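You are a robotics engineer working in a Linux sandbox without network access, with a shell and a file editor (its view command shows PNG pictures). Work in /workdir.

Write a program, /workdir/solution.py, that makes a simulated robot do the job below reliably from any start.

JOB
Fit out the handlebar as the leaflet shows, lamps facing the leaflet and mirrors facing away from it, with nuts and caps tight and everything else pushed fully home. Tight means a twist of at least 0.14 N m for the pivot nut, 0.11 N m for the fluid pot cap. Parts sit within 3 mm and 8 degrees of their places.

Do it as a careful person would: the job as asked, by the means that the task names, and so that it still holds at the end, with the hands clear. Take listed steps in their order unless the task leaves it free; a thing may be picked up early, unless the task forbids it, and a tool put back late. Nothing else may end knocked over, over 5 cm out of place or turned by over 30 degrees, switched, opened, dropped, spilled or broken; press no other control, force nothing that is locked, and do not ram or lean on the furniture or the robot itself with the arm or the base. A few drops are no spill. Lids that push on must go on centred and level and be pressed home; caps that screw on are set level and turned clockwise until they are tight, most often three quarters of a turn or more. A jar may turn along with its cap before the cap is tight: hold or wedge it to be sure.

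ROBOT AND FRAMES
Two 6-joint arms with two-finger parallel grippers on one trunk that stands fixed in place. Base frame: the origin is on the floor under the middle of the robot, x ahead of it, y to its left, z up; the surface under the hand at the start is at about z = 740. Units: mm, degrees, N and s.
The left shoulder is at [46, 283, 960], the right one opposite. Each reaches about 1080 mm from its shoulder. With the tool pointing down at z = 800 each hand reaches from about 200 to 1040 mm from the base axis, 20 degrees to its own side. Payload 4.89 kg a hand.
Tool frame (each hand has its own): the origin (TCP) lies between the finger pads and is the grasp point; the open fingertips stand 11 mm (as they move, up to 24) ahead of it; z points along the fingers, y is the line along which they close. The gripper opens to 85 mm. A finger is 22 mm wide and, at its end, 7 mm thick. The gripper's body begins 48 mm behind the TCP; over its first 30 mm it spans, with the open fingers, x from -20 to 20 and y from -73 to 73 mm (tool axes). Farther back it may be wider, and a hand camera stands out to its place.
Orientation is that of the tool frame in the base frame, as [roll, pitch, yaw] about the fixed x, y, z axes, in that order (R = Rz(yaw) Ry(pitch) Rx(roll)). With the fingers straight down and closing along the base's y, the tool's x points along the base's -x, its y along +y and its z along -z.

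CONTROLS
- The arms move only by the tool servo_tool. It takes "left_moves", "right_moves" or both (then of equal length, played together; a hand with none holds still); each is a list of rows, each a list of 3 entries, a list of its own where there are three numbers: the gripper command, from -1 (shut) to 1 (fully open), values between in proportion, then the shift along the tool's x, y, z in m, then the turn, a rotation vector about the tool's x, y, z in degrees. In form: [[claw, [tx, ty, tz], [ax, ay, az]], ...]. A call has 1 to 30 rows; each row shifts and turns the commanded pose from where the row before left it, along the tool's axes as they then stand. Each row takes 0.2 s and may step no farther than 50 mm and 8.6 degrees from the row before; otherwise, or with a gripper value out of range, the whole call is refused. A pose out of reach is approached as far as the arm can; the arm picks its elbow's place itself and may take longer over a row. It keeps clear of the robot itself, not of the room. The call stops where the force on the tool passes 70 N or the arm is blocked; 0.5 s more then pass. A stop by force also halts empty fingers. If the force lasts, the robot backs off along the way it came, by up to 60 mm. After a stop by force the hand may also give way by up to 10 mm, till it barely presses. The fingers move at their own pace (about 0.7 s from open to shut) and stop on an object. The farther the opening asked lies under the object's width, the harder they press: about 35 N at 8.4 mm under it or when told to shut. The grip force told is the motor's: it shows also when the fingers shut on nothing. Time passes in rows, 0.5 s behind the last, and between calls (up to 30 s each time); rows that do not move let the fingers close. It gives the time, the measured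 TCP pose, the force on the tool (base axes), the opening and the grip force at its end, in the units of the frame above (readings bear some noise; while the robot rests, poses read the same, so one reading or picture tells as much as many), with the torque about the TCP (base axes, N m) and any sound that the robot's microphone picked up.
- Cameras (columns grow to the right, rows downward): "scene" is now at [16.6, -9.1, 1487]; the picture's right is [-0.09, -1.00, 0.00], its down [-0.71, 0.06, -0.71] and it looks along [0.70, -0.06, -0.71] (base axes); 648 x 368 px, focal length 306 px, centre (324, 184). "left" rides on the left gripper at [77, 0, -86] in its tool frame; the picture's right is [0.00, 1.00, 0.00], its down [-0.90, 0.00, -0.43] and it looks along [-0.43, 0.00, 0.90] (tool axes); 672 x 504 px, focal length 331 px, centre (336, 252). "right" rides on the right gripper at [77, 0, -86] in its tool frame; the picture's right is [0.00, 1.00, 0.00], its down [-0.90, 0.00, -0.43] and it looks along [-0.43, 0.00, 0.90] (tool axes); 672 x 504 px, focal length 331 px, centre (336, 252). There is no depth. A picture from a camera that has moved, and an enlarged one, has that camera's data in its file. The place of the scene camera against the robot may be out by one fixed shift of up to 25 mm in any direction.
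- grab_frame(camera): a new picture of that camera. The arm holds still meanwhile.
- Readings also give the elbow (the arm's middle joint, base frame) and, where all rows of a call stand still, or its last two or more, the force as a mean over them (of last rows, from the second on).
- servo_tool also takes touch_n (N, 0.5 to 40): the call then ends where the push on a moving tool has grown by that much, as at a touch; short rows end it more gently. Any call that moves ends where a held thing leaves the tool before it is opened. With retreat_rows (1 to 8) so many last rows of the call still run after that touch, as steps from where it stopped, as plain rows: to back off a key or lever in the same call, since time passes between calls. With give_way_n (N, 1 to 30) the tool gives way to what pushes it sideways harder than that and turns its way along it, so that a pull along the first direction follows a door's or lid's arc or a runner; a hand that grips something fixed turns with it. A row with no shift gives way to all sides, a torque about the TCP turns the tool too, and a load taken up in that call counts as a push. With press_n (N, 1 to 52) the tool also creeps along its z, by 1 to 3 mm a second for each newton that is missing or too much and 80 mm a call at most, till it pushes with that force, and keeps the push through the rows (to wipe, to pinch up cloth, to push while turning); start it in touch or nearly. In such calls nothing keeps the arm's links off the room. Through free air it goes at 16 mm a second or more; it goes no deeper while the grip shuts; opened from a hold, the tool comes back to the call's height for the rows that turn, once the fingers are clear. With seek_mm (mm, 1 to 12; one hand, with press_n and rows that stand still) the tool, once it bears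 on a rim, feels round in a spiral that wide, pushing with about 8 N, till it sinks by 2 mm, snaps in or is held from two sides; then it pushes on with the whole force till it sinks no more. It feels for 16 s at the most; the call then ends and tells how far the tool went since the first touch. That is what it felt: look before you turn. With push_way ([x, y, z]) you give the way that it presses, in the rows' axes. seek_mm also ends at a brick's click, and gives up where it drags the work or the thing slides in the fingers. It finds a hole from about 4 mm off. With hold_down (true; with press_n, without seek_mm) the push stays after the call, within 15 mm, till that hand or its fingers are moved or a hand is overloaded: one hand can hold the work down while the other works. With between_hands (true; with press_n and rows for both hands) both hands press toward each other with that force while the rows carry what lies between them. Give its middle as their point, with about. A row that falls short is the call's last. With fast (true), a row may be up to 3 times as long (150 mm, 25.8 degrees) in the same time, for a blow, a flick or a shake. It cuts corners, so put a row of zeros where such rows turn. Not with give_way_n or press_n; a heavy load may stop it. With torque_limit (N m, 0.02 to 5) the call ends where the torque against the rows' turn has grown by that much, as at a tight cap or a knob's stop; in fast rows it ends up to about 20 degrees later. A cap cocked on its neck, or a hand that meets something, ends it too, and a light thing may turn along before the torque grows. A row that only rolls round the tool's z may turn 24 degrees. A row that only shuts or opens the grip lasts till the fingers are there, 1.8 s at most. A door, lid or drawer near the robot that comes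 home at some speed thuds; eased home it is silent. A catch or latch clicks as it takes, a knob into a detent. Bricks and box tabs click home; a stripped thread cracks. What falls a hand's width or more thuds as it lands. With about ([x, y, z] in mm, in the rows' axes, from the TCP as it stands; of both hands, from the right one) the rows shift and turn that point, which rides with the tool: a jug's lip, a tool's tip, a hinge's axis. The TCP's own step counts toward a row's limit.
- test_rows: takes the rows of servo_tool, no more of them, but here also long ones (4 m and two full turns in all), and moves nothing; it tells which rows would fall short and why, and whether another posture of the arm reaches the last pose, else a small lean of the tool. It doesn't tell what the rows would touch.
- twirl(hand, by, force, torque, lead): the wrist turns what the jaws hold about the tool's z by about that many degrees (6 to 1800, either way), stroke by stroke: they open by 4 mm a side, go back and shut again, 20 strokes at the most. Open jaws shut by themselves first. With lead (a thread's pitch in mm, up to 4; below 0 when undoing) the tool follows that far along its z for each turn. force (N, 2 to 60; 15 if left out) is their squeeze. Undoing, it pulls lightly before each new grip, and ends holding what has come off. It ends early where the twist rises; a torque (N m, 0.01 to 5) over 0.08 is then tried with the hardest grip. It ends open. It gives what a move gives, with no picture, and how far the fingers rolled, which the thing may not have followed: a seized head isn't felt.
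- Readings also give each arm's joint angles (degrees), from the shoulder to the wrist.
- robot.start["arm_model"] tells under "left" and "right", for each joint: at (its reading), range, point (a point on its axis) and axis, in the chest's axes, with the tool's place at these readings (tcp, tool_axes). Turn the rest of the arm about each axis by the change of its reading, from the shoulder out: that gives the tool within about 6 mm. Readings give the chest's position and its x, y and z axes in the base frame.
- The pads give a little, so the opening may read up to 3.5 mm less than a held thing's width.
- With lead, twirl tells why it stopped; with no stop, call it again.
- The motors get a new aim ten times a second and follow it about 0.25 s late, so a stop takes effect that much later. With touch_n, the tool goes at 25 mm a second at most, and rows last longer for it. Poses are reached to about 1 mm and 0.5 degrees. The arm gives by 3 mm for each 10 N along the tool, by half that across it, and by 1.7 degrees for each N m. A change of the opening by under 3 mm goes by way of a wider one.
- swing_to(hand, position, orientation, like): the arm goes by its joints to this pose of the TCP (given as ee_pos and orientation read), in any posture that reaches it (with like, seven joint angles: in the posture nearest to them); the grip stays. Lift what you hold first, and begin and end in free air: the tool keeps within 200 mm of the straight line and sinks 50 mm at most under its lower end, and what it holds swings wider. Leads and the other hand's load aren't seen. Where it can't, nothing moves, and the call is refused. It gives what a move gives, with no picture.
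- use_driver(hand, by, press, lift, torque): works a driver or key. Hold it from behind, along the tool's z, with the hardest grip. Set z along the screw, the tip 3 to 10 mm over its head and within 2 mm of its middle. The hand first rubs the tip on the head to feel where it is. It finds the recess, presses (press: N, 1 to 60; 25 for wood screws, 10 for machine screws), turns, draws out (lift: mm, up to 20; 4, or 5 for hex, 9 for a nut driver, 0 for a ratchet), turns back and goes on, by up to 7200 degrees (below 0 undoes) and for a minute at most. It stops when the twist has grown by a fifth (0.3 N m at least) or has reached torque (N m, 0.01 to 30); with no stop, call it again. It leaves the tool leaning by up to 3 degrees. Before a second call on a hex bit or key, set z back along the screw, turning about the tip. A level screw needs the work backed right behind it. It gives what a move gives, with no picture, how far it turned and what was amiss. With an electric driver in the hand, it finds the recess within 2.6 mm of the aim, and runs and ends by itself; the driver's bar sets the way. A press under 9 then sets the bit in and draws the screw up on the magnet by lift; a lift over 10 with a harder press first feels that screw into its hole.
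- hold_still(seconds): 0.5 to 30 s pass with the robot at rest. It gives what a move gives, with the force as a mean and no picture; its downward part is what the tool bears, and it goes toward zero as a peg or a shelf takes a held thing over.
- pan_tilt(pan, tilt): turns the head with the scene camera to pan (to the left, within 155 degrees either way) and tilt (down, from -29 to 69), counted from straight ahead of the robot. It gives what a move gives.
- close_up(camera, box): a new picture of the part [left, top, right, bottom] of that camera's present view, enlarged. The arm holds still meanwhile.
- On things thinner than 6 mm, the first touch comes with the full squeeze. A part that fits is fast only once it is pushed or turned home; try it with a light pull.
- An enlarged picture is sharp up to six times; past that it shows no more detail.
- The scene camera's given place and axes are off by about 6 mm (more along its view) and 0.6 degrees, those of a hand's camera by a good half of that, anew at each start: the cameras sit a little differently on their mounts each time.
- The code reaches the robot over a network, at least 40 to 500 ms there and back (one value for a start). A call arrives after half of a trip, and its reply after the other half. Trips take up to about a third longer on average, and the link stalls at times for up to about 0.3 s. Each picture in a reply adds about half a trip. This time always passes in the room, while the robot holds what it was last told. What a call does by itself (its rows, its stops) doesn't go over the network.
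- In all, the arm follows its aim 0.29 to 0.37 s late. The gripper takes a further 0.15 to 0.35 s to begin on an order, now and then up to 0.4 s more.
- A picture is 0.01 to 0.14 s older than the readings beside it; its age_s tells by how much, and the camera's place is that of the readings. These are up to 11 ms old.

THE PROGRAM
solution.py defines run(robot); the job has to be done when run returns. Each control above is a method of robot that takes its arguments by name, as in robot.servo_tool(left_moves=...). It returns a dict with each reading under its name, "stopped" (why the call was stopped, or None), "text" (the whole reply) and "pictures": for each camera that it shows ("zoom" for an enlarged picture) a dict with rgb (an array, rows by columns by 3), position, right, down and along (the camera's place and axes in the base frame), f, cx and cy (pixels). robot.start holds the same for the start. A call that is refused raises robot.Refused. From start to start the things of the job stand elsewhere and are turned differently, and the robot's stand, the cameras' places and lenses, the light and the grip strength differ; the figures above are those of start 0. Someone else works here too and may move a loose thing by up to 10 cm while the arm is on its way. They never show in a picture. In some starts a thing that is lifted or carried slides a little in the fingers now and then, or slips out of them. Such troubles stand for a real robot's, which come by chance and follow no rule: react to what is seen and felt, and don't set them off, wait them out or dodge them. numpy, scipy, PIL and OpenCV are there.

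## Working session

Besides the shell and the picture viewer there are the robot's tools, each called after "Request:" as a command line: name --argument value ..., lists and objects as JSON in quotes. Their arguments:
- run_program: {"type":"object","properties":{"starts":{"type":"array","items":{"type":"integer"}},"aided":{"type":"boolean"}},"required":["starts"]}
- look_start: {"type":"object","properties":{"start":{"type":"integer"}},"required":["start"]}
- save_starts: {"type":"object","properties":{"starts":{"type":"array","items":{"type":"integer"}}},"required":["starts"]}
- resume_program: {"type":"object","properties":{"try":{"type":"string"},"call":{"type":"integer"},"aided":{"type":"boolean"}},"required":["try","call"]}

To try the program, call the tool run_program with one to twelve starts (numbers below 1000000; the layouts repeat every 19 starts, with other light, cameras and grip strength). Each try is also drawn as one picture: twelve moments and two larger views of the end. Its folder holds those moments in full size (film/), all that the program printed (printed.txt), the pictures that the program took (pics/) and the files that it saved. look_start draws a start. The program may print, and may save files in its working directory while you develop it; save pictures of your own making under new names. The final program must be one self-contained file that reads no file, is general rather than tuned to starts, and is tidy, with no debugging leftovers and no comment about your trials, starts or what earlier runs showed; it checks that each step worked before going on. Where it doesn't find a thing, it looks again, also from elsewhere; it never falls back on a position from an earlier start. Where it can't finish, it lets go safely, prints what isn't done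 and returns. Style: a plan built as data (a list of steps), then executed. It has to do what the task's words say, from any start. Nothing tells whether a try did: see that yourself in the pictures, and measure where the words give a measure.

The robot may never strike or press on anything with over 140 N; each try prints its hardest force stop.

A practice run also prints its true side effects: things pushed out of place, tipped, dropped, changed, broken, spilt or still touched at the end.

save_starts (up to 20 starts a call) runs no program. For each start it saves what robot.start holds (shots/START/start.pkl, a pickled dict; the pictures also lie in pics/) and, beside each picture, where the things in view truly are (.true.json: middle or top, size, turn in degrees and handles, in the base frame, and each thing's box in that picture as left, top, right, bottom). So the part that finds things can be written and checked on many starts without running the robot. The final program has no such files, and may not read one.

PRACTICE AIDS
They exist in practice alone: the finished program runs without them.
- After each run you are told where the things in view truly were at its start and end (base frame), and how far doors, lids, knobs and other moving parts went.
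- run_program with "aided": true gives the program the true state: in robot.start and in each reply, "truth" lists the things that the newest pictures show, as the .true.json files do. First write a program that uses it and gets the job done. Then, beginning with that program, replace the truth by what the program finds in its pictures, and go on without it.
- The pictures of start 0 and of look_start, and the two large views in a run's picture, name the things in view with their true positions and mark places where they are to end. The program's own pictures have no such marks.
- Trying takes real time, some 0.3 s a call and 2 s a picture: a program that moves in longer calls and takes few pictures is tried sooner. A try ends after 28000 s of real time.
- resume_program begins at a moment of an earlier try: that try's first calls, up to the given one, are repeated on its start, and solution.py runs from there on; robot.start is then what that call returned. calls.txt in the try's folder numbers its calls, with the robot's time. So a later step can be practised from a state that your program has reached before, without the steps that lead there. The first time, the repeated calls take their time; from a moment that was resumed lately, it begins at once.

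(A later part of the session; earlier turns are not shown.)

Request:
run_program --starts '[108,114,118,119,120,121,122,123]' --aided true

```text
start 108: the program ran to its end; ended at 1585 s after 405 calls; force stops 0; side effects: none; picture: runs/029_start108/film.png
truly, at the start (base frame, mm): ribbed grip middle [579.0, 258.0, 764.0], turned 180.0 degrees; brake lever middle [660.0, 148.0, 755.0], turned 90.0 degrees; ribbed grip middle [579.0, -338.0, 764.0], turned 0.0 degrees; brake lever middle [650.0, -236.0, 755.0], turned -90.0 degrees; bar-end weight middle [580.0, 376.0, 764.0], turned -180.0 degrees; yellow-button switch pod middle [598.0, 110.0, 764.0], turned -176.0 degrees; bar-end weight middle [580.0, -456.0, 764.0], turned 0.0 degrees; red-button switch pod middle [559.0, -223.0, 766.0], turned 5.0 degrees; handlebar mirror middle [846.0, 340.0, 836.0], turned -90.0 degrees; pivot nut middle [530.0, 74.0, 750.0], turned -99.0 degrees; fluid pot cap middle [582.0, 26.0, 747.0], turned -110.0 degrees; indicator lamp middle [659.0, 388.0, 770.0], turned -90.0 degrees; handlebar mirror middle [846.0, -420.0, 836.0], turned -90.0 degrees; pivot nut middle [591.0, -147.0, 750.0], turned -88.0 degrees; fluid pot cap middle [643.0, -57.0, 747.0], turned -59.0 degrees; indicator lamp middle [659.0, -468.0, 770.0], turned -90.0 degrees
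truly, at the end (base frame, mm): ribbed grip middle [740.0, 200.0, 839.0], turned -180.0 degrees; brake lever middle [800.0, 161.0, 840.0], turned 91.0 degrees; ribbed grip middle [740.0, -280.0, 839.0], turned 0.0 degrees; brake lever middle [800.0, -241.0, 840.0], turned -91.0 degrees; bar-end weight middle [740.0, 264.0, 840.0], turned 180.0 degrees; yellow-button switch pod middle [738.0, 126.0, 842.0], turned -180.0 degrees; bar-end weight middle [740.0, -344.0, 840.0], turned 0.0 degrees; red-button switch pod middle [739.0, -206.0, 844.0], turned 0.0 degrees; handlebar mirror middle [741.0, 88.0, 945.0], turned -90.0 degrees; fluid pot cap middle [740.0, 40.0, 875.0], turned -110.0 degrees; indicator lamp middle [799.0, 32.0, 850.0], turned -90.0 degrees; handlebar mirror middle [741.0, -168.0, 945.0], turned -89.0 degrees; pivot nut middle [796.0, -168.0, 856.0], turned -110.0 degrees; fluid pot cap middle [740.0, -120.0, 875.0], turned 1.0 degrees; indicator lamp middle [799.0, -112.0, 850.0], turned -90.0 degrees; blue key middle [688.0, -40.0, 837.0], turned -90.0 degrees
 note_looks true [659.0, 388.0, 770.0] -90.0 0 minus est [-0.2, 0.0, -0.1]
1457    looks 0.92 [-0.1, -0.2, -1.0] [0.3, -0.0, -0.3]
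1460    picked gap 24.1
1466    #82 measure_hold true [799.0, 32.0, 878.0] -90.0 0 minus est [-0.0, 0.5, -0.4]
1469    feel [-0.4, 0.4, 10.7] F [0, 0, 0] gap 24.1 S
1472    heard snap
1472    seek [0.2, -0.4, 0.3] F [0, 1, 2] gap 24.1 S
1473    press [0.3, -0.4, 0.3] F [-3, 2, 17] gap 24.1 
1475    unload [0.3, -0.4, 0.3] F [0, 0, 0] gap 24.1 
1479    home? match 0.76 short -0.1
1479 HEADLAMP real 1906
1484    sighted left [-81.6, 338.0, -94.0] [0.0, 0.0, 0.2] grasp cost 0.0 lean 0 w 39 tilt 0 twist 89
1491    looks 0.78 [1.0, 0.1, -0.3] [-0.1, -0.7, 0.0]
1494    picked gap 38.6
1503    heard snap
1503    feel [-0.2, -0.0, 0.3] F [-2, -1, -2] gap 38.6 S
1504    press [-0.0, -0.0, 0.3] F [-6, 2, 17] gap 38.6 
1506    unload [-0.0, -0.0, 0.3] F [-6, 1, 2] gap 38.6 
1510    missed by [0.3, 2.2, -3.3] [0.0, -0.0, -0.0]
1510    home? match 0.67 short -0.4
1510 LEFT MIRROR real 1950
1517    #88 sight true [846.0, 340.0, 836.0] -90.0 0 minus est [-0.1, -0.2, 0.2]
1517    sighted left [105.2, 380.0, -94.0] [0.0, 0.0, -0.4] grasp cost 0.0 lean 0 w 18 tilt 40 twist 0
1523    #89 note_looks true [846.0, 339.0, 836.0] -90.0 0 minus est [-0.9, -0.7, 0.2]
1523    looks 0.52 [-0.7, -0.1, 0.5] [-0.1, -1.0, 0.2]
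1526    picked gap 18.0
1531    #90 measure_hold true [741.0, 89.0, 975.0] -90.0 0 minus est [-0.6, -0.3, 0.9]
1534    heard snap
1534    feel [0.2, -0.3, -0.1] F [0, -1, -3] gap 18.0 S
1535    press [0.7, -0.4, -0.4] F [-2, 3, 18] gap 18.0 
1538    unload [0.6, -0.3, -0.3] F [0, 0, 3] gap 18.0 
1541    missed by [1.6, -1.1, -2.8] [-1.0, 0.0, 0.0]
1541    home? match 0.92 short 0.1
1541 RIGHT MIRROR real 1993
1554    #92 sight true [846.0, -420.0, 836.0] -90.0 0 minus est [0.3, -0.0, -0.2]
1554    sighted right [106.4, -379.4, -94.0] [0.0, 0.0, -0.4] grasp cost 0.0 lean 0 w 18 tilt 40 twist 0
1561    #93 note_looks true [846.0, -420.0, 836.0] -90.0 0 minus est [-1.2, -0.2, -0.1]
1561    looks 0.50 [-0.4, 0.5, 0.5] [0.0, -0.5, 0.1]
1563    picked gap 17.8
1569    #94 measure_hold true [740.0, -168.0, 974.0] -89.0 0 minus est [-0.5, -0.6, -0.6]
1571    heard snap
1571    feel [0.5, -0.2, 0.0] F [1, 0, -2] gap 17.8 S
1573    press [1.1, -0.1, -0.2] F [1, 2, 17] gap 17.8 
1575    unload [0.9, -0.1, -0.2] F [0, 0, 3] gap 17.8 
1579    missed by [0.4, 0.8, -3.6] [-0.0, 0.0, 0.0]
1579    home? match 0.86 short 0.6
The handlebar is fitted out.

start 114: the program ran to its end; ended at 1395 s after 382 calls; force stops 0; side effects: none; picture: runs/029_start114/film.png
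truly, at the start (base frame, mm): ribbed grip middle [579.0, 258.0, 764.0], turned -180.0 degrees; brake lever middle [660.0, 148.0, 755.0], turned 90.0 degrees; ribbed grip middle [579.0, -338.0, 764.0], turned 0.0 degrees; brake lever middle [651.0, -228.0, 755.0], turned -94.0 degrees; bar-end weight middle [580.0, 376.0, 764.0], turned -180.0 degrees; yellow-button switch pod middle [551.0, 126.0, 764.0], turned -167.0 degrees; bar-end weight middle [580.0, -456.0, 764.0], turned 0.0 degrees; red-button switch pod middle [551.0, -198.0, 766.0], turned -4.0 degrees; handlebar mirror middle [846.0, 340.0, 836.0], turned -90.0 degrees; pivot nut middle [535.0, 5.0, 750.0], turned -73.0 degrees; fluid pot cap middle [635.0, -47.0, 747.0], turned -87.0 degrees; indicator lamp middle [659.0, 388.0, 770.0], turned -90.0 degrees; handlebar mirror middle [846.0, -420.0, 836.0], turned -90.0 degrees; pivot nut middle [634.0, -103.0, 750.0], turned -88.0 degrees; fluid pot cap middle [612.0, 21.0, 747.0], turned -64.0 degrees; indicator lamp middle [659.0, -468.0, 770.0], turned -90.0 degrees
truly, at the end (base frame, mm): ribbed grip middle [740.0, 201.0, 839.0], turned -180.0 degrees; brake lever middle [799.0, 161.0, 840.0], turned 92.0 degrees; ribbed grip middle [740.0, -280.0, 839.0], turned 0.0 degrees; brake lever middle [800.0, -240.0, 840.0], turned -91.0 degrees; bar-end weight middle [740.0, 264.0, 840.0], turned -180.0 degrees; yellow-button switch pod middle [738.0, 126.0, 842.0], turned -180.0 degrees; bar-end weight middle [740.0, -344.0, 840.0], turned 0.0 degrees; red-button switch pod middle [739.0, -206.0, 844.0], turned 0.0 degrees; handlebar mirror middle [741.0, 88.0, 945.0], turned -90.0 degrees; fluid pot cap middle [740.0, -120.0, 875.0], turned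 -4.0 degrees; indicator lamp middle [799.0, 32.0, 850.0], turned -90.0 degrees; handlebar mirror middle [741.0, -168.0, 945.0], turned -90.0 degrees; pivot nut middle [796.0, -168.0, 856.0], turned -88.0 degrees; fluid pot cap middle [740.0, 40.0, 875.0], turned -53.0 degrees; indicator lamp middle [799.0, -112.0, 850.0], turned -90.0 degrees; blue key middle [688.0, -40.0, 837.0], turned -90.0 degrees
    #79 note_looks true [658.0, 388.0, 770.0] -90.0 1 minus est [-0.3, -0.2, -0.3]
1264    looks 0.93 [-0.3, -0.3, -0.7] [0.5, -0.5, -1.0]
1267    picked gap 24.1
1273    #80 measure_hold true [798.0, 32.0, 878.0] -90.0 1 minus est [-0.4, 0.2, 0.1]
1276    heard snap
1276    feel [-0.1, -0.4, -0.1] F [3, 0, 0] gap 24.1 S
1277    press [0.1, -0.4, -0.1] F [-2, 5, 19] gap 24.1 
1279    unload [0.2, -0.4, -0.2] F [0, 4, 2] gap 24.1 
1283    home? match 0.78 short 0.3
1283 HEADLAMP real 1705
1288    sighted left [-80.7, 338.4, -94.0] [0.0, 0.0, -0.0] grasp cost 0.0 lean 0 w 39 tilt 0 twist 90
1295    looks 0.76 [0.5, -0.2, -0.3] [0.2, -0.4, 0.6]
1298    picked gap 39.0
1306    feel [0.6, 0.4, 12.2] F [-2, -1, 0] gap 39.0 S
1310    heard snap
1310    seek [-0.1, -0.2, 0.1] F [0, -1, 0] gap 38.7 S
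1311    press [-0.1, -0.3, 0.1] F [-3, 1, 18] gap 39.2 
1313    unload [-0.1, -0.3, 0.1] F [0, 0, 2] gap 39.2 
1317    missed by [0.6, 0.1, -3.3] [-0.0, 1.0, 1.0]
1317    home? match 0.71 short -0.3
1317 LEFT MIRROR real 1746
1323    #86 sight true [846.0, 340.0, 836.0] -90.0 0 minus est [0.3, -0.9, 0.0]
1323    sighted left [106.5, 379.6, -94.0] [0.0, 0.0, 0.9] grasp cost 0.0 lean 0 w 18 tilt 40 twist 0
1330    #87 note_looks true [846.0, 341.0, 836.0] -89.0 0 minus est [-1.1, 0.6, 0.1]
1330    looks 0.53 [-0.6, -0.1, 0.4] [-0.2, -1.0, 0.1]
1333    picked gap 18.0
1338    #88 measure_hold true [741.0, 88.0, 973.0] -90.0 0 minus est [-1.3, -0.1, -0.1]
1341    heard snap
1341    feel [0.5, 0.0, 0.1] F [0, 0, 0] gap 18.0 S
1342    press [0.9, -0.0, 0.0] F [-2, 1, 17] gap 18.0 
1345    unload [0.7, 0.0, -0.0] F [0, 0, -4] gap 18.0 
1349    missed by [0.6, 0.2, -3.5] [-0.0, -0.0, 1.0]
1349    home? match 0.91 short 0.6
1349 RIGHT MIRROR real 1786
1361    #90 sight true [846.0, -420.0, 836.0] -90.0 0 minus est [-0.9, -0.5, 0.0]
1361    sighted right [104.4, -380.3, -94.0] [0.0, 0.0, 0.7] grasp cost 0.0 lean 0 w 18 tilt 40 twist 0
1368    #91 note_looks true [846.0, -419.0, 836.0] -90.0 0 minus est [-1.0, 0.1, 0.0]
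1368    looks 0.56 [-0.4, 0.2, 0.3] [0.2, -0.7, -0.2]
1371    picked gap 18.1
1376    #92 measure_hold true [743.0, -168.0, 975.0] -91.0 0 minus est [-0.6, 0.1, 0.3]
1378    feel [0.7, 0.6, 12.6] F [0, 1, -1] gap 18.1 S
1381    heard snap
1381    seek [0.0, -0.1, 0.3] F [0, 0, 1] gap 18.1 S
1383    press [0.3, -0.1, 0.2] F [-1, -2, 17] gap 18.1 
1385    unload [0.2, -0.2, 0.2] F [-1, -1, 1] gap 18.1 
1389    home? match 0.90 short 0.3
The handlebar is fitted out.

start 118: the program ran to its end; ended at 1519 s after 430 calls; force stops 0; side effects: none; picture: runs/029_start118/film.png
truly, at the start (base frame, mm): ribbed grip middle [579.0, 258.0, 764.0], turned 180.0 degrees; brake lever middle [660.0, 148.0, 755.0], turned 90.0 degrees; ribbed grip middle [579.0, -338.0, 764.0], turned 0.0 degrees; brake lever middle [652.0, -228.0, 755.0], turned -92.0 degrees; bar-end weight middle [580.0, 376.0, 764.0], turned -180.0 degrees; yellow-button switch pod middle [580.0, 147.0, 764.0], turned -167.0 degrees; bar-end weight middle [580.0, -456.0, 764.0], turned 0.0 degrees; red-button switch pod middle [545.0, -201.0, 766.0], turned -4.0 degrees; handlebar mirror middle [846.0, 340.0, 836.0], turned -90.0 degrees; pivot nut middle [653.0, -64.0, 750.0], turned -107.0 degrees; fluid pot cap middle [560.0, 12.0, 747.0], turned -65.0 degrees; indicator lamp middle [659.0, 388.0, 770.0], turned -90.0 degrees; handlebar mirror middle [846.0, -420.0, 836.0], turned -90.0 degrees; pivot nut middle [595.0, -155.0, 750.0], turned -100.0 degrees; fluid pot cap middle [549.0, -136.0, 747.0], turned -81.0 degrees; indicator lamp middle [659.0, -468.0, 770.0], turned -90.0 degrees
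truly, at the end (base frame, mm): ribbed grip middle [740.0, 201.0, 839.0], turned 180.0 degrees; brake lever middle [800.0, 161.0, 840.0], turned 92.0 degrees; ribbed grip middle [740.0, -280.0, 839.0], turned 0.0 degrees; brake lever middle [801.0, -241.0, 840.0], turned -91.0 degrees; bar-end weight middle [740.0, 264.0, 840.0], turned 180.0 degrees; yellow-button switch pod middle [738.0, 126.0, 842.0], turned -180.0 degrees; bar-end weight middle [740.0, -344.0, 840.0], turned 0.0 degrees; red-button switch pod middle [739.0, -206.0, 844.0], turned 0.0 degrees; handlebar mirror middle [741.0, 88.0, 945.0], turned -90.0 degrees; pivot nut middle [796.0, 88.0, 856.0], turned 110.0 degrees; fluid pot cap middle [740.0, 40.0, 875.0], turned -60.0 degrees; indicator lamp middle [799.0, 32.0, 850.0], turned -90.0 degrees; handlebar mirror middle [741.0, -168.0, 945.0], turned -90.0 degrees; pivot nut middle [796.0, -168.0, 856.0], turned -124.0 degrees; fluid pot cap middle [740.0, -120.0, 875.0], turned -71.0 degrees; indicator lamp middle [799.0, -112.0, 850.0], turned -90.0 degrees
rasp cost 0.0 lean 0 w 24 tilt 0 twist 89
1393    #106 note_looks true [660.0, 388.0, 770.0] -90.0 1 minus est [-0.4, 0.0, -0.3]
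1393    looks 0.89 [-0.2, -0.2, -0.7] [0.4, 0.2, -0.0]
1396    picked gap 24.2
1402    #107 measure_hold true [799.0, 32.0, 878.0] -90.0 1 minus est [0.0, 0.4, -0.4]
1404    heard snap
1404    feel [0.3, -0.5, 0.3] F [-3, 1, 2] gap 23.7 S
1406    press [0.3, -0.4, 0.3] F [-4, 2, 18] gap 23.7 
1408    unload [0.2, -0.4, 0.3] F [-1, 1, 3] gap 23.7 
1412    missed by [0.5, -0.5, -3.4] [-1.0, 0.0, -0.0]
1412    home? match 0.70 short 0.4
1412 HEADLAMP real 1818
1416    sighted left [-81.3, 337.8, -94.0] [0.0, 0.0, 0.1] grasp cost 0.0 lean 0 w 39 tilt 0 twist 89
1424    looks 0.68 [0.5, -0.1, -0.2] [0.2, 0.1, 0.6]
1426    picked gap 39.4
1437    heard snap
1437    feel [0.3, -0.1, 0.2] F [-2, 0, -1] gap 38.9 S
1438    press [0.1, -0.1, 0.1] F [-5, 2, 17] gap 38.9 
1440    unload [0.1, -0.1, 0.1] F [-4, -2, 2] gap 38.9 
1444    missed by [1.1, 0.2, -3.6] [0.0, 1.0, 0.0]
1444    home? match 0.65 short -0.4
1444 LEFT MIRROR real 1860
1451    #113 sight true [846.0, 340.0, 836.0] -90.0 0 minus est [-0.1, -0.3, 0.0]
1451    sighted left [105.7, 379.8, -94.0] [0.0, 0.0, 0.8] grasp cost 0.0 lean 0 w 18 tilt 40 twist 0
1457    #114 note_looks true [846.0, 340.0, 836.0] -90.0 0 minus est [-1.1, -0.9, -0.0]
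1457    looks 0.58 [-0.8, 0.4, 0.2] [0.3, -1.1, -0.1]
1460    picked gap 17.9
1465    #115 measure_hold true [741.0, 87.0, 969.0] -90.0 0 minus est [-0.8, -0.7, -4.2]
1468    heard snap
1468    feel [0.9, -0.2, 3.9] F [0, 0, -1] gap 17.9 S
1469    press [1.0, -0.2, 3.9] F [-2, 3, 19] gap 17.9 
1471    unload [1.0, -0.2, 3.9] F [-1, 1, 4] gap 17.9 
1475    home? match 0.90 short 0.5
1475 RIGHT MIRROR real 1899
1487    #117 sight true [846.0, -420.0, 836.0] -90.0 0 minus est [-0.8, -0.2, 0.3]
1487    sighted right [104.8, -380.7, -94.0] [0.0, 0.0, 0.0] grasp cost 0.0 lean 0 w 18 tilt 40 twist 0
1494    #118 note_looks true [846.0, -420.0, 836.0] -90.0 0 minus est [-1.5, 0.2, 0.4]
1494    looks 0.58 [-0.6, -0.4, 0.4] [-0.1, -0.9, -0.1]
1497    picked gap 18.1
1502    #119 measure_hold true [741.0, -167.0, 974.0] -90.0 0 minus est [-1.0, 0.3, 0.1]
1505    heard snap
1505    feel [0.3, -0.1, 0.1] F [-2, 0, -3] gap 18.1 S
1506    press [0.8, -0.0, 0.0] F [-2, -1, 17] gap 18.1 
1508    unload [0.7, -0.1, -0.0] F [-3, -4, 1] gap 18.1 
1513    missed by [2.2, 0.2, -4.3] [0.0, -1.0, 0.0]
1513    home? match 0.91 short 0.2
The handlebar is fitted out.

start 119: the program ran to its end; ended at 1423 s after 391 calls; force stops 0; side effects: none; picture: runs/029_start119/film.png
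truly, at the start (base frame, mm): ribbed grip middle [579.0, 258.0, 764.0], turned 180.0 degrees; brake lever middle [660.0, 148.0, 755.0], turned 90.0 degrees; ribbed grip middle [579.0, -338.0, 764.0], turned 0.0 degrees; brake lever middle [653.0, -228.0, 755.0], turned -97.0 degrees; bar-end weight middle [580.0, 376.0, 764.0], turned -180.0 degrees; yellow-button switch pod middle [556.0, 114.0, 764.0], turned 150.0 degrees; bar-end weight middle [580.0, -456.0, 764.0], turned 0.0 degrees; red-button switch pod middle [562.0, -208.0, 766.0], turned 7.0 degrees; handlebar mirror middle [846.0, 340.0, 836.0], turned -90.0 degrees; pivot nut middle [650.0, 13.0, 750.0], turned -57.0 degrees; fluid pot cap middle [545.0, 12.0, 747.0], turned -67.0 degrees; indicator lamp middle [659.0, 388.0, 770.0], turned -90.0 degrees; handlebar mirror middle [846.0, -420.0, 836.0], turned -90.0 degrees; pivot nut middle [533.0, -162.0, 750.0], turned -76.0 degrees; fluid pot cap middle [644.0, -100.0, 747.0], turned -56.0 degrees; indicator lamp middle [659.0, -468.0, 770.0], turned -90.0 degrees
truly, at the end (base frame, mm): ribbed grip middle [740.0, 200.0, 839.0], turned -180.0 degrees; brake lever middle [800.0, 161.0, 840.0], turned 91.0 degrees; ribbed grip middle [740.0, -280.0, 839.0], turned 0.0 degrees; brake lever middle [800.0, -241.0, 840.0], turned -91.0 degrees; bar-end weight middle [740.0, 264.0, 840.0], turned -180.0 degrees; yellow-button switch pod middle [738.0, 126.0, 842.0], turned 180.0 degrees; bar-end weight middle [740.0, -344.0, 840.0], turned 0.0 degrees; red-button switch pod middle [738.0, -206.0, 844.0], turned 0.0 degrees; handlebar mirror middle [741.0, 88.0, 945.0], turned -90.0 degrees; pivot nut middle [796.0, 88.0, 856.0], turned -79.0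 degrees; fluid pot cap middle [740.0, 40.0, 875.0], turned -61.0 degrees; indicator lamp middle [799.0, 32.0, 850.0], turned -90.0 degrees; handlebar mirror middle [741.0, -168.0, 945.0], turned -90.0 degrees; pivot nut middle [796.0, -168.0, 856.0], turned -93.0 degrees; fluid pot cap middle [740.0, -120.0, 875.0], turned -48.0 degrees; indicator lamp middle [799.0, -112.0, 850.0], turned -90.0 degrees
t 0.0 lean 0 w 24 tilt 0 twist 89
1294    #87 note_looks true [659.0, 388.0, 770.0] -90.0 0 minus est [-0.1, 0.1, -0.6]
1294    looks 0.89 [-0.1, -0.6, -1.1] [0.6, 0.1, 0.0]
1297    picked gap 23.9
1303    #88 measure_hold true [800.0, 32.0, 877.0] -90.0 0 minus est [0.1, 0.3, -0.5]
1306    heard snap
1306    feel [-0.2, 0.2, 0.3] F [-3, 1, -1] gap 23.9 S
1307    press [-0.2, 0.2, 0.2] F [-7, 3, 18] gap 23.9 
1309    unload [-0.2, 0.2, 0.3] F [-5, 5, 3] gap 23.9 
1312    home? match 0.72 short 0.1
1312 HEADLAMP real 1695
1317    sighted left [-82.2, 337.6, -94.0] [0.0, 0.0, 0.1] grasp cost 0.0 lean 0 w 39 tilt 0 twist 89
1325    looks 0.73 [0.5, -0.2, -0.2] [0.2, -0.2, 0.1]
1328    picked gap 38.6
1337    heard snap
1337    feel [-0.3, -0.0, -0.2] F [-1, 0, -2] gap 38.6 S
1338    press [-0.2, -0.0, -0.2] F [-2, 2, 17] gap 38.6 
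1340    unload [-0.2, -0.0, -0.2] F [-4, 2, 3] gap 38.6 
1344    missed by [1.0, 0.0, -3.5] [-1.0, -0.0, -1.0]
1344    home? match 0.65 short -0.2
1344 LEFT MIRROR real 1735
1351    #94 sight true [846.0, 340.0, 836.0] -90.0 0 minus est [-0.7, -0.1, -0.3]
1351    sighted left [104.7, 380.4, -94.0] [0.0, 0.0, 0.6] grasp cost 0.0 lean 0 w 18 tilt 40 twist 0
1358    #95 note_looks true [846.0, 341.0, 836.0] -90.0 0 minus est [-1.4, 0.6, -0.2]
1358    looks 0.53 [-0.5, 0.2, 0.4] [-0.0, -0.8, -0.1]
1361    picked gap 18.0
1366    #96 measure_hold true [741.0, 88.0, 974.0] -90.0 1 minus est [-1.4, 0.4, -0.2]
1368    feel [-0.1, -0.3, 11.6] F [-1, 0, -1] gap 18.0 S
1371    heard snap
1371    seek [0.1, -0.1, 0.1] F [-1, 0, 0] gap 18.0 S
1372    press [0.3, -0.0, -0.0] F [-1, 1, 16] gap 18.0 
1376    unload [0.3, -0.1, 0.0] F [-3, 1, 0] gap 18.0 
1379    missed by [0.6, -0.2, -3.0] [-0.0, 0.0, 0.0]
1379    home? match 0.91 short 0.3
1379 RIGHT MIRROR real 1780
1392    #98 sight true [846.0, -420.0, 836.0] -90.0 0 minus est [-0.1, -0.1, 0.7]
1392    sighted right [106.3, -379.7, -94.0] [0.0, 0.0, -0.5] grasp cost 0.0 lean 0 w 18 tilt 39 twist 0
1399    #99 note_looks true [846.0, -420.0, 836.0] -90.0 0 minus est [-1.8, -0.6, 0.7]
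1399    looks 0.56 [-0.4, 0.2, 0.5] [0.1, -0.8, 0.1]
1402    picked gap 17.9
1407    #100 measure_hold true [741.0, -169.0, 974.0] -90.0 0 minus est [-1.3, -0.5, 1.1]
1410    heard snap
1410    feel [1.1, -0.3, 0.1] F [-1, -1, -5] gap 17.9 S
1411    press [1.2, -0.3, 0.0] F [-2, -1, 18] gap 17.9 
1413    unload [1.3, -0.3, -0.0] F [-1, -1, 2] gap 17.9 
1416    home? match 0.90 short 0.5
The handlebar is fitted out.

start 120: the program ran to its end; ended at 1455 s after 388 calls; force stops 0; side effects: none; picture: runs/029_start120/film.png
truly, at the start (base frame, mm): ribbed grip middle [579.0, 258.0, 764.0], turned 180.0 degrees; brake lever middle [660.0, 148.0, 755.0], turned 90.0 degrees; ribbed grip middle [579.0, -338.0, 764.0], turned 0.0 degrees; brake lever middle [651.0, -228.0, 755.0], turned -94.0 degrees; bar-end weight middle [580.0, 376.0, 764.0], turned -180.0 degrees; yellow-button switch pod middle [584.0, 117.0, 764.0], turned -153.0 degrees; bar-end weight middle [580.0, -456.0, 764.0], turned 0.0 degrees; red-button switch pod middle [560.0, -222.0, 766.0], turned 5.0 degrees; handlebar mirror middle [846.0, 340.0, 836.0], turned -90.0 degrees; pivot nut middle [647.0, -3.0, 750.0], turned -98.0 degrees; fluid pot cap middle [575.0, 42.0, 747.0], turned -113.0 degrees; indicator lamp middle [659.0, 388.0, 770.0], turned -90.0 degrees; handlebar mirror middle [846.0, -420.0, 836.0], turned -90.0 degrees; pivot nut middle [550.0, -165.0, 750.0], turned -120.0 degrees; fluid pot cap middle [558.0, -118.0, 747.0], turned -91.0 degrees; indicator lamp middle [659.0, -468.0, 770.0], turned -90.0 degrees
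truly, at the end (base frame, mm): ribbed grip middle [740.0, 200.0, 839.0], turned -180.0 degrees; brake lever middle [800.0, 161.0, 840.0], turned 92.0 degrees; ribbed grip middle [740.0, -280.0, 839.0], turned 0.0 degrees; brake lever middle [800.0, -241.0, 840.0], turned -91.0 degrees; bar-end weight middle [740.0, 264.0, 840.0], turned 180.0 degrees; yellow-button switch pod middle [738.0, 126.0, 842.0], turned -180.0 degrees; bar-end weight middle [740.0, -344.0, 840.0], turned 0.0 degrees; red-button switch pod middle [738.0, -206.0, 844.0], turned 0.0 degrees; handlebar mirror middle [741.0, 88.0, 945.0], turned -90.0 degrees; pivot nut middle [796.0, 88.0, 856.0], turned -153.0 degrees; fluid pot cap middle [740.0, 40.0, 875.0], turned -109.0 degrees; indicator lamp middle [799.0, 32.0, 850.0], turned -90.0 degrees; handlebar mirror middle [741.0, -168.0, 945.0], turned -90.0 degrees; pivot nut middle [796.0, -168.0, 856.0], turned -143.0 degrees; fluid pot cap middle [740.0, -120.0, 875.0], turned -90.0 degrees; indicator lamp middle [799.0, -112.0, 850.0], turned -90.0 degrees
 0.0, 0.0] grasp cost 0.0 lean 0 w 24 tilt 0 twist 89
1325    #87 note_looks true [660.0, 388.0, 770.0] -90.0 1 minus est [0.2, 0.2, 0.2]
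1325    looks 0.91 [-0.4, -0.4, -0.8] [0.3, 0.4, -0.1]
1328    picked gap 24.0
1334    #88 measure_hold true [800.0, 33.0, 878.0] -90.0 1 minus est [-0.1, 0.4, 0.3]
1337    heard snap
1337    feel [0.2, -0.3, 0.2] F [-5, 2, 1] gap 24.0 S
1338    press [0.2, -0.2, 0.2] F [-9, 3, 19] gap 24.0 
1339    unload [0.2, -0.3, 0.2] F [-5, 2, 3] gap 24.0 
1343    missed by [2.4, -0.2, -3.5] [0.0, -1.0, 0.0]
1343    home? match 0.67 short 0.3
1343 HEADLAMP real 1746
1348    sighted left [-81.3, 338.0, -94.0] [0.0, 0.0, 0.3] grasp cost 0.0 lean 0 w 39 tilt 0 twist 89
1356    looks 0.74 [0.8, -0.3, -0.2] [0.2, -0.9, -0.2]
1359    picked gap 39.2
1368    heard snap
1368    feel [-0.4, -0.1, 0.1] F [1, -2, 0] gap 38.7 S
1370    press [-0.1, -0.1, 0.0] F [-1, 1, 16] gap 38.7 
1372    unload [-0.1, -0.1, 0.0] F [0, 1, 2] gap 38.7 
1376    missed by [0.1, -0.5, -4.5] [-0.0, -0.0, -0.0]
1376    home? match 0.68 short -0.4
1376 LEFT MIRROR real 1785
1383    #94 sight true [846.0, 340.0, 836.0] -90.0 0 minus est [-0.2, -0.1, 0.5]
1383    sighted left [105.7, 380.0, -94.0] [0.0, 0.0, 0.3] grasp cost 0.0 lean 0 w 18 tilt 40 twist 0
1390    #95 note_looks true [846.0, 340.0, 836.0] -90.0 0 minus est [-1.4, 0.6, 0.5]
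1390    looks 0.51 [-0.6, -0.3, 0.3] [-0.4, -0.7, 0.2]
1393    picked gap 18.0
1398    #96 measure_hold true [740.0, 88.0, 975.0] -90.0 1 minus est [-1.5, 0.5, 0.7]
1401    heard snap
1401    feel [0.7, 0.1, 0.3] F [0, 0, -1] gap 18.0 S
1402    press [0.9, 0.1, 0.3] F [-3, 1, 17] gap 18.0 
1406    unload [0.8, 0.1, 0.3] F [-1, 0, -3] gap 18.0 
1410    missed by [0.5, -0.0, -4.3] [1.0, 0.0, -1.0]
1410    home? match 0.89 short 0.4
1410 RIGHT MIRROR real 1830
1423    #98 sight true [846.0, -420.0, 836.0] -90.0 0 minus est [-0.4, -0.3, -0.1]
1423    sighted right [104.4, -380.1, -94.0] [0.0, 0.0, 0.0] grasp cost 0.0 lean 0 w 18 tilt 40 twist 0
1430    #99 note_looks true [846.0, -420.0, 836.0] -90.0 0 minus est [-0.6, -0.6, -0.1]
1430    looks 0.60 [-0.5, 0.2, 0.2] [0.3, -1.0, 0.0]
1433    picked gap 17.9
1438    #100 measure_hold true [741.0, -169.0, 975.0] -90.0 0 minus est [-0.3, -0.6, 0.3]
1441    heard snap
1441    feel [-0.1, 0.0, 0.3] F [-3, 0, 0] gap 17.9 S
1442    press [0.1, 0.0, 0.3] F [-4, -1, 17] gap 17.9 
1444    unload [0.1, 0.0, 0.3] F [-2, 0, 3] gap 17.9 
1448    home? match 0.91 short 0.1
The handlebar is fitted out.

start 121: the program ran to its end; ended at 2081 s after 475 calls; force stops 0; side effects: none; picture: runs/029_start121/film.png
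truly, at the start (base frame, mm): ribbed grip middle [579.0, 258.0, 764.0], turned 180.0 degrees; brake lever middle [660.0, 148.0, 755.0], turned 90.0 degrees; ribbed grip middle [579.0, -338.0, 764.0], turned 0.0 degrees; brake lever middle [651.0, -228.0, 755.0], turned -94.0 degrees; bar-end weight middle [580.0, 376.0, 764.0], turned -180.0 degrees; yellow-button switch pod middle [564.0, 115.0, 764.0], turned 163.0 degrees; bar-end weight middle [580.0, -456.0, 764.0], turned 0.0 degrees; red-button switch pod middle [552.0, -212.0, 766.0], turned 9.0 degrees; handlebar mirror middle [846.0, 340.0, 836.0], turned -90.0 degrees; pivot nut middle [638.0, 21.0, 750.0], turned -117.0 degrees; fluid pot cap middle [640.0, -79.0, 747.0], turned -78.0 degrees; indicator lamp middle [659.0, 388.0, 770.0], turned -90.0 degrees; handlebar mirror middle [846.0, -420.0, 836.0], turned -90.0 degrees; pivot nut middle [554.0, -151.0, 750.0], turned -120.0 degrees; fluid pot cap middle [641.0, -30.0, 747.0], turned -90.0 degrees; indicator lamp middle [659.0, -468.0, 770.0], turned -90.0 degrees
truly, at the end (base frame, mm): ribbed grip middle [740.0, 200.0, 839.0], turned 180.0 degrees; brake lever middle [800.0, 161.0, 840.0], turned 92.0 degrees; ribbed grip middle [740.0, -280.0, 839.0], turned 0.0 degrees; brake lever middle [800.0, -241.0, 840.0], turned -91.0 degrees; bar-end weight middle [740.0, 264.0, 840.0], turned -180.0 degrees; yellow-button switch pod middle [738.0, 126.0, 842.0], turned -180.0 degrees; bar-end weight middle [740.0, -344.0, 840.0], turned 0.0 degrees; red-button switch pod middle [738.0, -206.0, 844.0], turned 0.0 degrees; handlebar mirror middle [741.0, 88.0, 945.0], turned -90.0 degrees; fluid pot cap middle [740.0, -120.0, 875.0], turned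 -43.0 degrees; indicator lamp middle [799.0, 32.0, 850.0], turned -90.0 degrees; handlebar mirror middle [741.0, -168.0, 945.0], turned -90.0 degrees; pivot nut middle [796.0, -168.0, 856.0], turned -144.0 degrees; fluid pot cap middle [740.0, 40.0, 875.0], turned -178.0 degrees; indicator lamp middle [799.0, -112.0, 850.0], turned -90.0 degrees; blue key middle [688.0, -40.0, 837.0], turned -90.0 degrees
, 350.2, -89.0] [-94.5, 48.6, 94.5] down [1.0, -0.0, -0.0] cpu 27
1512    missed by [0.1, -3.1, 0.8] [-0.0, 0.0, 1.0]
1579    missed by [1.0, 1.9, -2.4] [1.0, 0.0, 0.0]
1589    inspected #106 [38.0, 51.0, -86.0] -> 0.00 None down  cpu 19
1707    #110 sight true [936.0, 384.0, 750.0] 36.0 90 minus est [-0.1, 0.5, 0.7]
1707    sighted left [248.6, 349.9, -89.0] [-94.6, 48.6, 94.6] grasp cost 32.0 lean 0 w 18 tilt 50 twist -125
1714    #111 note_looks true [935.0, 383.0, 750.0] 35.0 90 minus est [0.8, 0.9, 0.6]
1714    looks 0.49 [0.5, 0.6, -0.0] [0.7, 0.4, -0.2]
1718    STOP stopped in row 9 (left hand): the held thing left the tool; the commanded pose is now the measured one [203.3, 413.8, -20.3] [129.8, -66.3, 60.3] 0.0
left mirror: stopped in row 9 (left hand): the held thing left the tool; the commanded pose is now the measured one
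1722    SEARCH left mirror
1757    inspected #118 [170.0, 455.0, -91.0] -> 0.74 [251.8, 349.8, -88.9] [-95.9, 47.2, 95.9] down [1.0, -0.0, -0.0] cpu 24
1890    inspected #127 [39.0, 51.0, -86.0] -> 0.00 None down  cpu 21
2006    #131 sight true [937.0, 382.0, 750.0] 38.0 90 minus est [0.4, 0.7, 0.6]
2006    sighted left [251.5, 349.9, -88.9] [-96.0, 47.1, 96.0] grasp cost 32.0 lean 0 w 18 tilt 50 twist -127
2014    #132 note_looks true [937.0, 382.0, 750.0] 38.0 90 minus est [-0.5, -0.4, 0.5]
2014    looks 0.54 [0.1, 0.1, -0.3] [-0.4, 0.2, 0.1]
2017    picked gap 18.2
2023    #133 measure_hold true [741.0, 88.0, 974.0] -90.0 1 minus est [-0.4, 0.3, 0.1]
2027    heard snap
2027    feel [-0.1, -0.3, 0.4] F [1, -1, -2] gap 18.2 S
2028    press [0.3, -0.4, 0.4] F [2, -3, 17] gap 18.2 
2030    unload [0.2, -0.4, 0.4] F [-1, 1, 2] gap 18.2 
2034    home? match 0.90 short 0.5
2034 RIGHT MIRROR real 2743
2046    #135 sight true [846.0, -420.0, 836.0] -90.0 0 minus est [-0.2, 0.1, -0.1]
2046    sighted right [104.9, -379.8, -94.0] [0.0, 0.0, -0.5] grasp cost 0.0 lean 0 w 18 tilt 40 twist 0
2054    #136 note_looks true [846.0, -420.0, 836.0] -90.0 0 minus est [-0.6, -0.2, -0.1]
2054    looks 0.56 [-0.3, 0.1, 0.4] [0.1, -0.7, 0.1]
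2057    picked gap 18.0
2062    #137 measure_hold true [742.0, -166.0, 973.0] -90.0 0 minus est [-0.0, 0.1, -0.6]
2066    heard snap
2066    feel [-0.2, -0.0, 0.1] F [-1, 0, -2] gap 18.0 S
2068    press [0.1, 0.0, 0.0] F [-5, 1, 18] gap 18.0 
2069    unload [0.2, 0.0, 0.1] F [-5, 2, 3] gap 18.0 
2074    missed by [2.0, -1.1, -3.3] [0.0, 0.0, -0.0]
2074    home? match 0.90 short 0.5
The handlebar is fitted out.

start 122: the program ran to its end; ended at 1509 s after 388 calls; force stops 0; side effects: none; picture: runs/029_start122/film.png
truly, at the start (base frame, mm): ribbed grip middle [579.0, 258.0, 764.0], turned 180.0 degrees; brake lever middle [660.0, 148.0, 755.0], turned 90.0 degrees; ribbed grip middle [579.0, -338.0, 764.0], turned 0.0 degrees; brake lever middle [651.0, -228.0, 755.0], turned -94.0 degrees; bar-end weight middle [580.0, 376.0, 764.0], turned -180.0 degrees; yellow-button switch pod middle [638.0, 8.0, 764.0], turned 179.0 degrees; bar-end weight middle [580.0, -456.0, 764.0], turned 0.0 degrees; red-button switch pod middle [565.0, -202.0, 766.0], turned -10.0 degrees; handlebar mirror middle [846.0, 340.0, 836.0], turned -90.0 degrees; pivot nut middle [544.0, 88.0, 750.0], turned -63.0 degrees; fluid pot cap middle [554.0, 22.0, 747.0], turned -87.0 degrees; indicator lamp middle [659.0, 388.0, 770.0], turned -90.0 degrees; handlebar mirror middle [846.0, -420.0, 836.0], turned -90.0 degrees; pivot nut middle [651.0, -52.0, 750.0], turned -90.0 degrees; fluid pot cap middle [642.0, -102.0, 747.0], turned -70.0 degrees; indicator lamp middle [659.0, -468.0, 770.0], turned -90.0 degrees
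truly, at the end (base frame, mm): ribbed grip middle [740.0, 200.0, 839.0], turned -180.0 degrees; brake lever middle [799.0, 161.0, 840.0], turned 92.0 degrees; ribbed grip middle [740.0, -280.0, 839.0], turned 0.0 degrees; brake lever middle [800.0, -241.0, 840.0], turned -91.0 degrees; bar-end weight middle [740.0, 264.0, 840.0], turned -180.0 degrees; yellow-button switch pod middle [738.0, 126.0, 842.0], turned 180.0 degrees; bar-end weight middle [740.0, -344.0, 840.0], turned 0.0 degrees; red-button switch pod middle [738.0, -206.0, 844.0], turned 0.0 degrees; handlebar mirror middle [741.0, 88.0, 945.0], turned -90.0 degrees; fluid pot cap middle [740.0, 40.0, 875.0], turned -129.0 degrees; indicator lamp middle [799.0, 32.0, 850.0], turned -90.0 degrees; handlebar mirror middle [741.0, -168.0, 945.0], turned -90.0 degrees; pivot nut middle [796.0, -168.0, 856.0], turned -36.0 degrees; fluid pot cap middle [740.0, -120.0, 875.0], turned -62.0 degrees; indicator lamp middle [799.0, -112.0, 850.0], turned -90.0 degrees; blue key middle [688.0, -40.0, 837.0], turned -90.0 degrees
minus est [0.2, -0.0, -0.3]
1361    looks 0.93 [0.1, -0.4, -0.7] [0.4, -0.3, -0.1]
1364    picked gap 24.2
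1371    #80 measure_hold true [799.0, 33.0, 877.0] -90.0 2 minus est [0.2, 0.1, -0.5]
1374    feel [0.2, 0.9, 10.3] F [0, 0, 0] gap 23.9 S
1376    heard snap
1376    seek [0.0, 0.2, -0.2] F [0, -1, 1] gap 23.9 S
1378    press [0.0, 0.2, -0.2] F [-3, 2, 19] gap 23.9 
1381    unload [-0.1, 0.2, -0.2] F [0, 0, 2] gap 23.9 
1384    home? match 0.63 short 0.2
1384 HEADLAMP real 1777
1390    missed by [2.3, 1.2, -2.3] [0.0, 0.0, 0.0]
1390    sighted left [-81.4, 338.1, -94.0] [0.0, 0.0, 0.3] grasp cost 0.0 lean 0 w 39 tilt 0 twist 89
1398    looks 0.76 [0.6, -0.2, -0.2] [0.2, -0.4, -0.2]
1402    picked gap 38.8
1413    heard snap
1413    feel [-0.1, 0.3, -0.1] F [4, 3, -1] gap 38.8 S
1414    press [-0.1, 0.3, -0.1] F [2, 3, 18] gap 38.8 
1417    unload [-0.1, 0.3, -0.1] F [6, 1, 2] gap 38.8 
1422    missed by [-2.3, -1.1, -2.8] [1.0, -0.0, -0.0]
1422    home? match 0.66 short -0.8
1422 LEFT MIRROR real 1820
1429    #86 sight true [846.0, 340.0, 836.0] -90.0 0 minus est [-0.5, -0.6, 0.0]
1429    sighted left [105.0, 380.2, -94.0] [0.0, 0.0, 0.6] grasp cost 0.0 lean 0 w 18 tilt 39 twist 0
1436    #87 note_looks true [846.0, 340.0, 836.0] -89.0 0 minus est [-0.6, 0.0, -0.0]
1436    looks 0.50 [-0.4, 0.2, 0.1] [-0.0, -0.7, 0.1]
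1440    picked gap 17.9
1445    #88 measure_hold true [741.0, 88.0, 972.0] -90.0 0 minus est [-0.3, -0.3, -0.7]
1448    heard snap
1448    feel [0.5, -0.0, 0.2] F [-2, 1, 0] gap 17.9 S
1450    press [0.6, -0.1, 0.1] F [-2, 2, 17] gap 17.9 
1453    unload [0.6, -0.1, 0.1] F [-1, 0, 4] gap 17.9 
1457    missed by [1.4, -1.3, -4.7] [-0.0, -0.0, -0.0]
1457    home? match 0.90 short 0.3
1457 RIGHT MIRROR real 1867
1470    #90 sight true [846.0, -420.0, 836.0] -90.0 0 minus est [-0.4, -0.3, 0.7]
1470    sighted right [105.8, -379.8, -94.0] [0.0, 0.0, -1.0] grasp cost 0.0 lean 0 w 18 tilt 40 twist 1
1478    #91 note_looks true [846.0, -420.0, 836.0] -91.0 0 minus est [-1.3, -0.5, 0.7]
1478    looks 0.57 [-1.0, 0.5, 0.6] [0.4, -1.6, -0.1]
1481    picked gap 17.9
1486    #92 measure_hold true [741.0, -166.0, 975.0] -90.0 0 minus est [-1.3, -0.1, 0.7]
1490    feel [0.1, -0.1, 12.4] F [3, 0, 0] gap 17.9 S
1494    heard snap
1494    seek [0.7, -0.3, 0.4] F [0, 0, 1] gap 17.9 S
1496    press [0.9, -0.2, 0.4] F [-1, -1, 17] gap 17.9 
1498    unload [0.8, -0.3, 0.4] F [1, 1, -2] gap 17.9 
1503    home? match 0.90 short 0.3
The handlebar is fitted out.

start 123: the program ran to its end; ended at 1864 s after 444 calls; force stops 0; side effects: none; picture: runs/029_start123/film.png
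truly, at the start (base frame, mm): ribbed grip middle [579.0, 258.0, 764.0], turned 180.0 degrees; brake lever middle [658.0, 147.0, 755.0], turned 90.0 degrees; ribbed grip middle [579.0, -338.0, 764.0], turned 0.0 degrees; brake lever middle [651.0, -228.0, 755.0], turned -94.0 degrees; bar-end weight middle [580.0, 376.0, 764.0], turned -180.0 degrees; yellow-button switch pod middle [549.0, 134.0, 764.0], turned 177.0 degrees; bar-end weight middle [580.0, -456.0, 764.0], turned 0.0 degrees; red-button switch pod middle [580.0, -231.0, 766.0], turned -8.0 degrees; handlebar mirror middle [846.0, 340.0, 836.0], turned -90.0 degrees; pivot nut middle [533.0, -10.0, 750.0], turned -112.0 degrees; fluid pot cap middle [571.0, 55.0, 747.0], turned -63.0 degrees; indicator lamp middle [659.0, 388.0, 770.0], turned -90.0 degrees; handlebar mirror middle [846.0, -420.0, 836.0], turned -90.0 degrees; pivot nut middle [544.0, -152.0, 750.0], turned -77.0 degrees; fluid pot cap middle [642.0, -107.0, 747.0], turned -68.0 degrees; indicator lamp middle [659.0, -468.0, 770.0], turned -90.0 degrees
truly, at the end (base frame, mm): ribbed grip middle [740.0, 200.0, 839.0], turned 180.0 degrees; brake lever middle [800.0, 161.0, 840.0], turned 92.0 degrees; ribbed grip middle [740.0, -280.0, 839.0], turned 0.0 degrees; brake lever middle [800.0, -241.0, 840.0], turned -91.0 degrees; bar-end weight middle [740.0, 264.0, 840.0], turned 180.0 degrees; yellow-button switch pod middle [738.0, 126.0, 842.0], turned 180.0 degrees; bar-end weight middle [740.0, -344.0, 840.0], turned 0.0 degrees; red-button switch pod middle [738.0, -206.0, 844.0], turned 0.0 degrees; handlebar mirror middle [741.0, 88.0, 945.0], turned -90.0 degrees; fluid pot cap middle [740.0, 40.0, 875.0], turned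 -60.0 degrees; indicator lamp middle [799.0, 32.0, 850.0], turned -90.0 degrees; handlebar mirror middle [741.0, -168.0, 945.0], turned -90.0 degrees; pivot nut middle [796.0, -168.0, 856.0], turned -96.0 degrees; fluid pot cap middle [740.0, -120.0, 875.0], turned -67.0 degrees; indicator lamp middle [799.0, -112.0, 850.0], turned -91.0 degrees; blue key middle [688.0, -40.0, 837.0], turned -90.0 degrees
 note_looks true [658.0, 388.0, 770.0] -90.0 1 minus est [-0.2, 0.1, -0.3]
1727    looks 0.91 [-0.1, -0.4, -0.5] [0.3, -0.3, -0.1]
1730    missed by [-1.2, -2.7, -0.2] [-1.0, -0.0, -0.0]
1730    picked gap 24.2
1737    #108 measure_hold true [801.0, 33.0, 878.0] -90.0 1 minus est [0.3, 0.2, -0.6]
1741    heard snap
1741    feel [-0.0, -0.2, -0.1] F [1, -1, 0] gap 23.8 S
1742    press [0.3, -0.2, -0.2] F [-3, 2, 20] gap 23.8 
1744    unload [0.2, -0.3, -0.2] F [3, -1, 4] gap 23.8 
1748    home? match 0.75 short 0.5
1748 HEADLAMP real 2366
1752    missed by [1.7, 2.4, -2.5] [-0.0, -0.0, -0.0]
1752    sighted left [-80.9, 338.1, -94.0] [0.0, 0.0, 0.3] grasp cost 0.0 lean 0 w 39 tilt 0 twist 89
1760    looks 0.76 [0.6, -0.2, -0.4] [0.1, -0.5, 0.3]
1763    picked gap 39.0
1773    heard snap
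1773    feel [-0.2, -0.1, 0.2] F [-1, 4, -1] gap 39.0 S
1774    press [-0.1, -0.2, 0.1] F [-3, 4, 18] gap 39.0 
1777    unload [-0.1, -0.2, 0.2] F [-2, 7, 2] gap 39.0 
1781    home? match 0.71 short -0.6
1781 LEFT MIRROR real 2404
1788    missed by [2.1, -3.1, -3.1] [0.0, 0.0, -0.0]
1788    #114 sight true [846.0, 340.0, 836.0] -90.0 0 minus est [0.2, -0.3, -0.0]
1788    sighted left [105.6, 379.9, -94.0] [0.0, 0.0, 0.2] grasp cost 0.0 lean 0 w 18 tilt 40 twist 0
1795    #115 note_looks true [846.0, 341.0, 836.0] -90.0 1 minus est [-0.9, 0.1, 0.0]
1795    looks 0.48 [-0.3, 0.1, 0.5] [-0.4, -0.6, 0.3]
1798    picked gap 17.8
1804    #116 measure_hold true [739.0, 89.0, 975.0] -90.0 1 minus est [-1.3, 0.0, 0.7]
1807    heard snap
1807    feel [0.2, 0.1, 0.2] F [5, 0, -2] gap 17.8 S
1808    press [0.6, 0.0, 0.0] F [1, 0, 17] gap 17.8 
1811    unload [0.5, -0.0, 0.0] F [4, -4, 0] gap 17.8 
1815    home? match 0.93 short 0.4
1815 RIGHT MIRROR real 2443
1828    #118 sight true [846.0, -420.0, 836.0] -90.0 0 minus est [0.6, -0.0, 0.0]
1828    sighted right [106.0, -379.7, -94.0] [0.0, 0.0, -0.7] grasp cost 0.0 lean 0 w 18 tilt 40 twist 0
1835    #119 note_looks true [846.0, -419.0, 836.0] -90.0 0 minus est [-0.7, 0.5, 0.0]
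1835    looks 0.49 [-0.2, 0.3, 0.3] [0.2, -0.3, 0.2]
1838    picked gap 17.9
1844    #120 measure_hold true [740.0, -169.0, 973.0] -90.0 0 minus est [0.1, 0.1, 0.0]
1847    feel [0.4, 0.2, 11.5] F [0, -1, -2] gap 17.9 S
1850    heard snap
1850    seek [0.2, -0.3, 0.1] F [1, 0, 0] gap 17.9 S
1851    press [0.5, -0.3, 0.1] F [-2, -2, 17] gap 17.9 
1854    unload [0.5, -0.3, 0.0] F [0, 0, -1] gap 17.9 
1857    home? match 0.89 short 0.5
The handlebar is fitted out.
```

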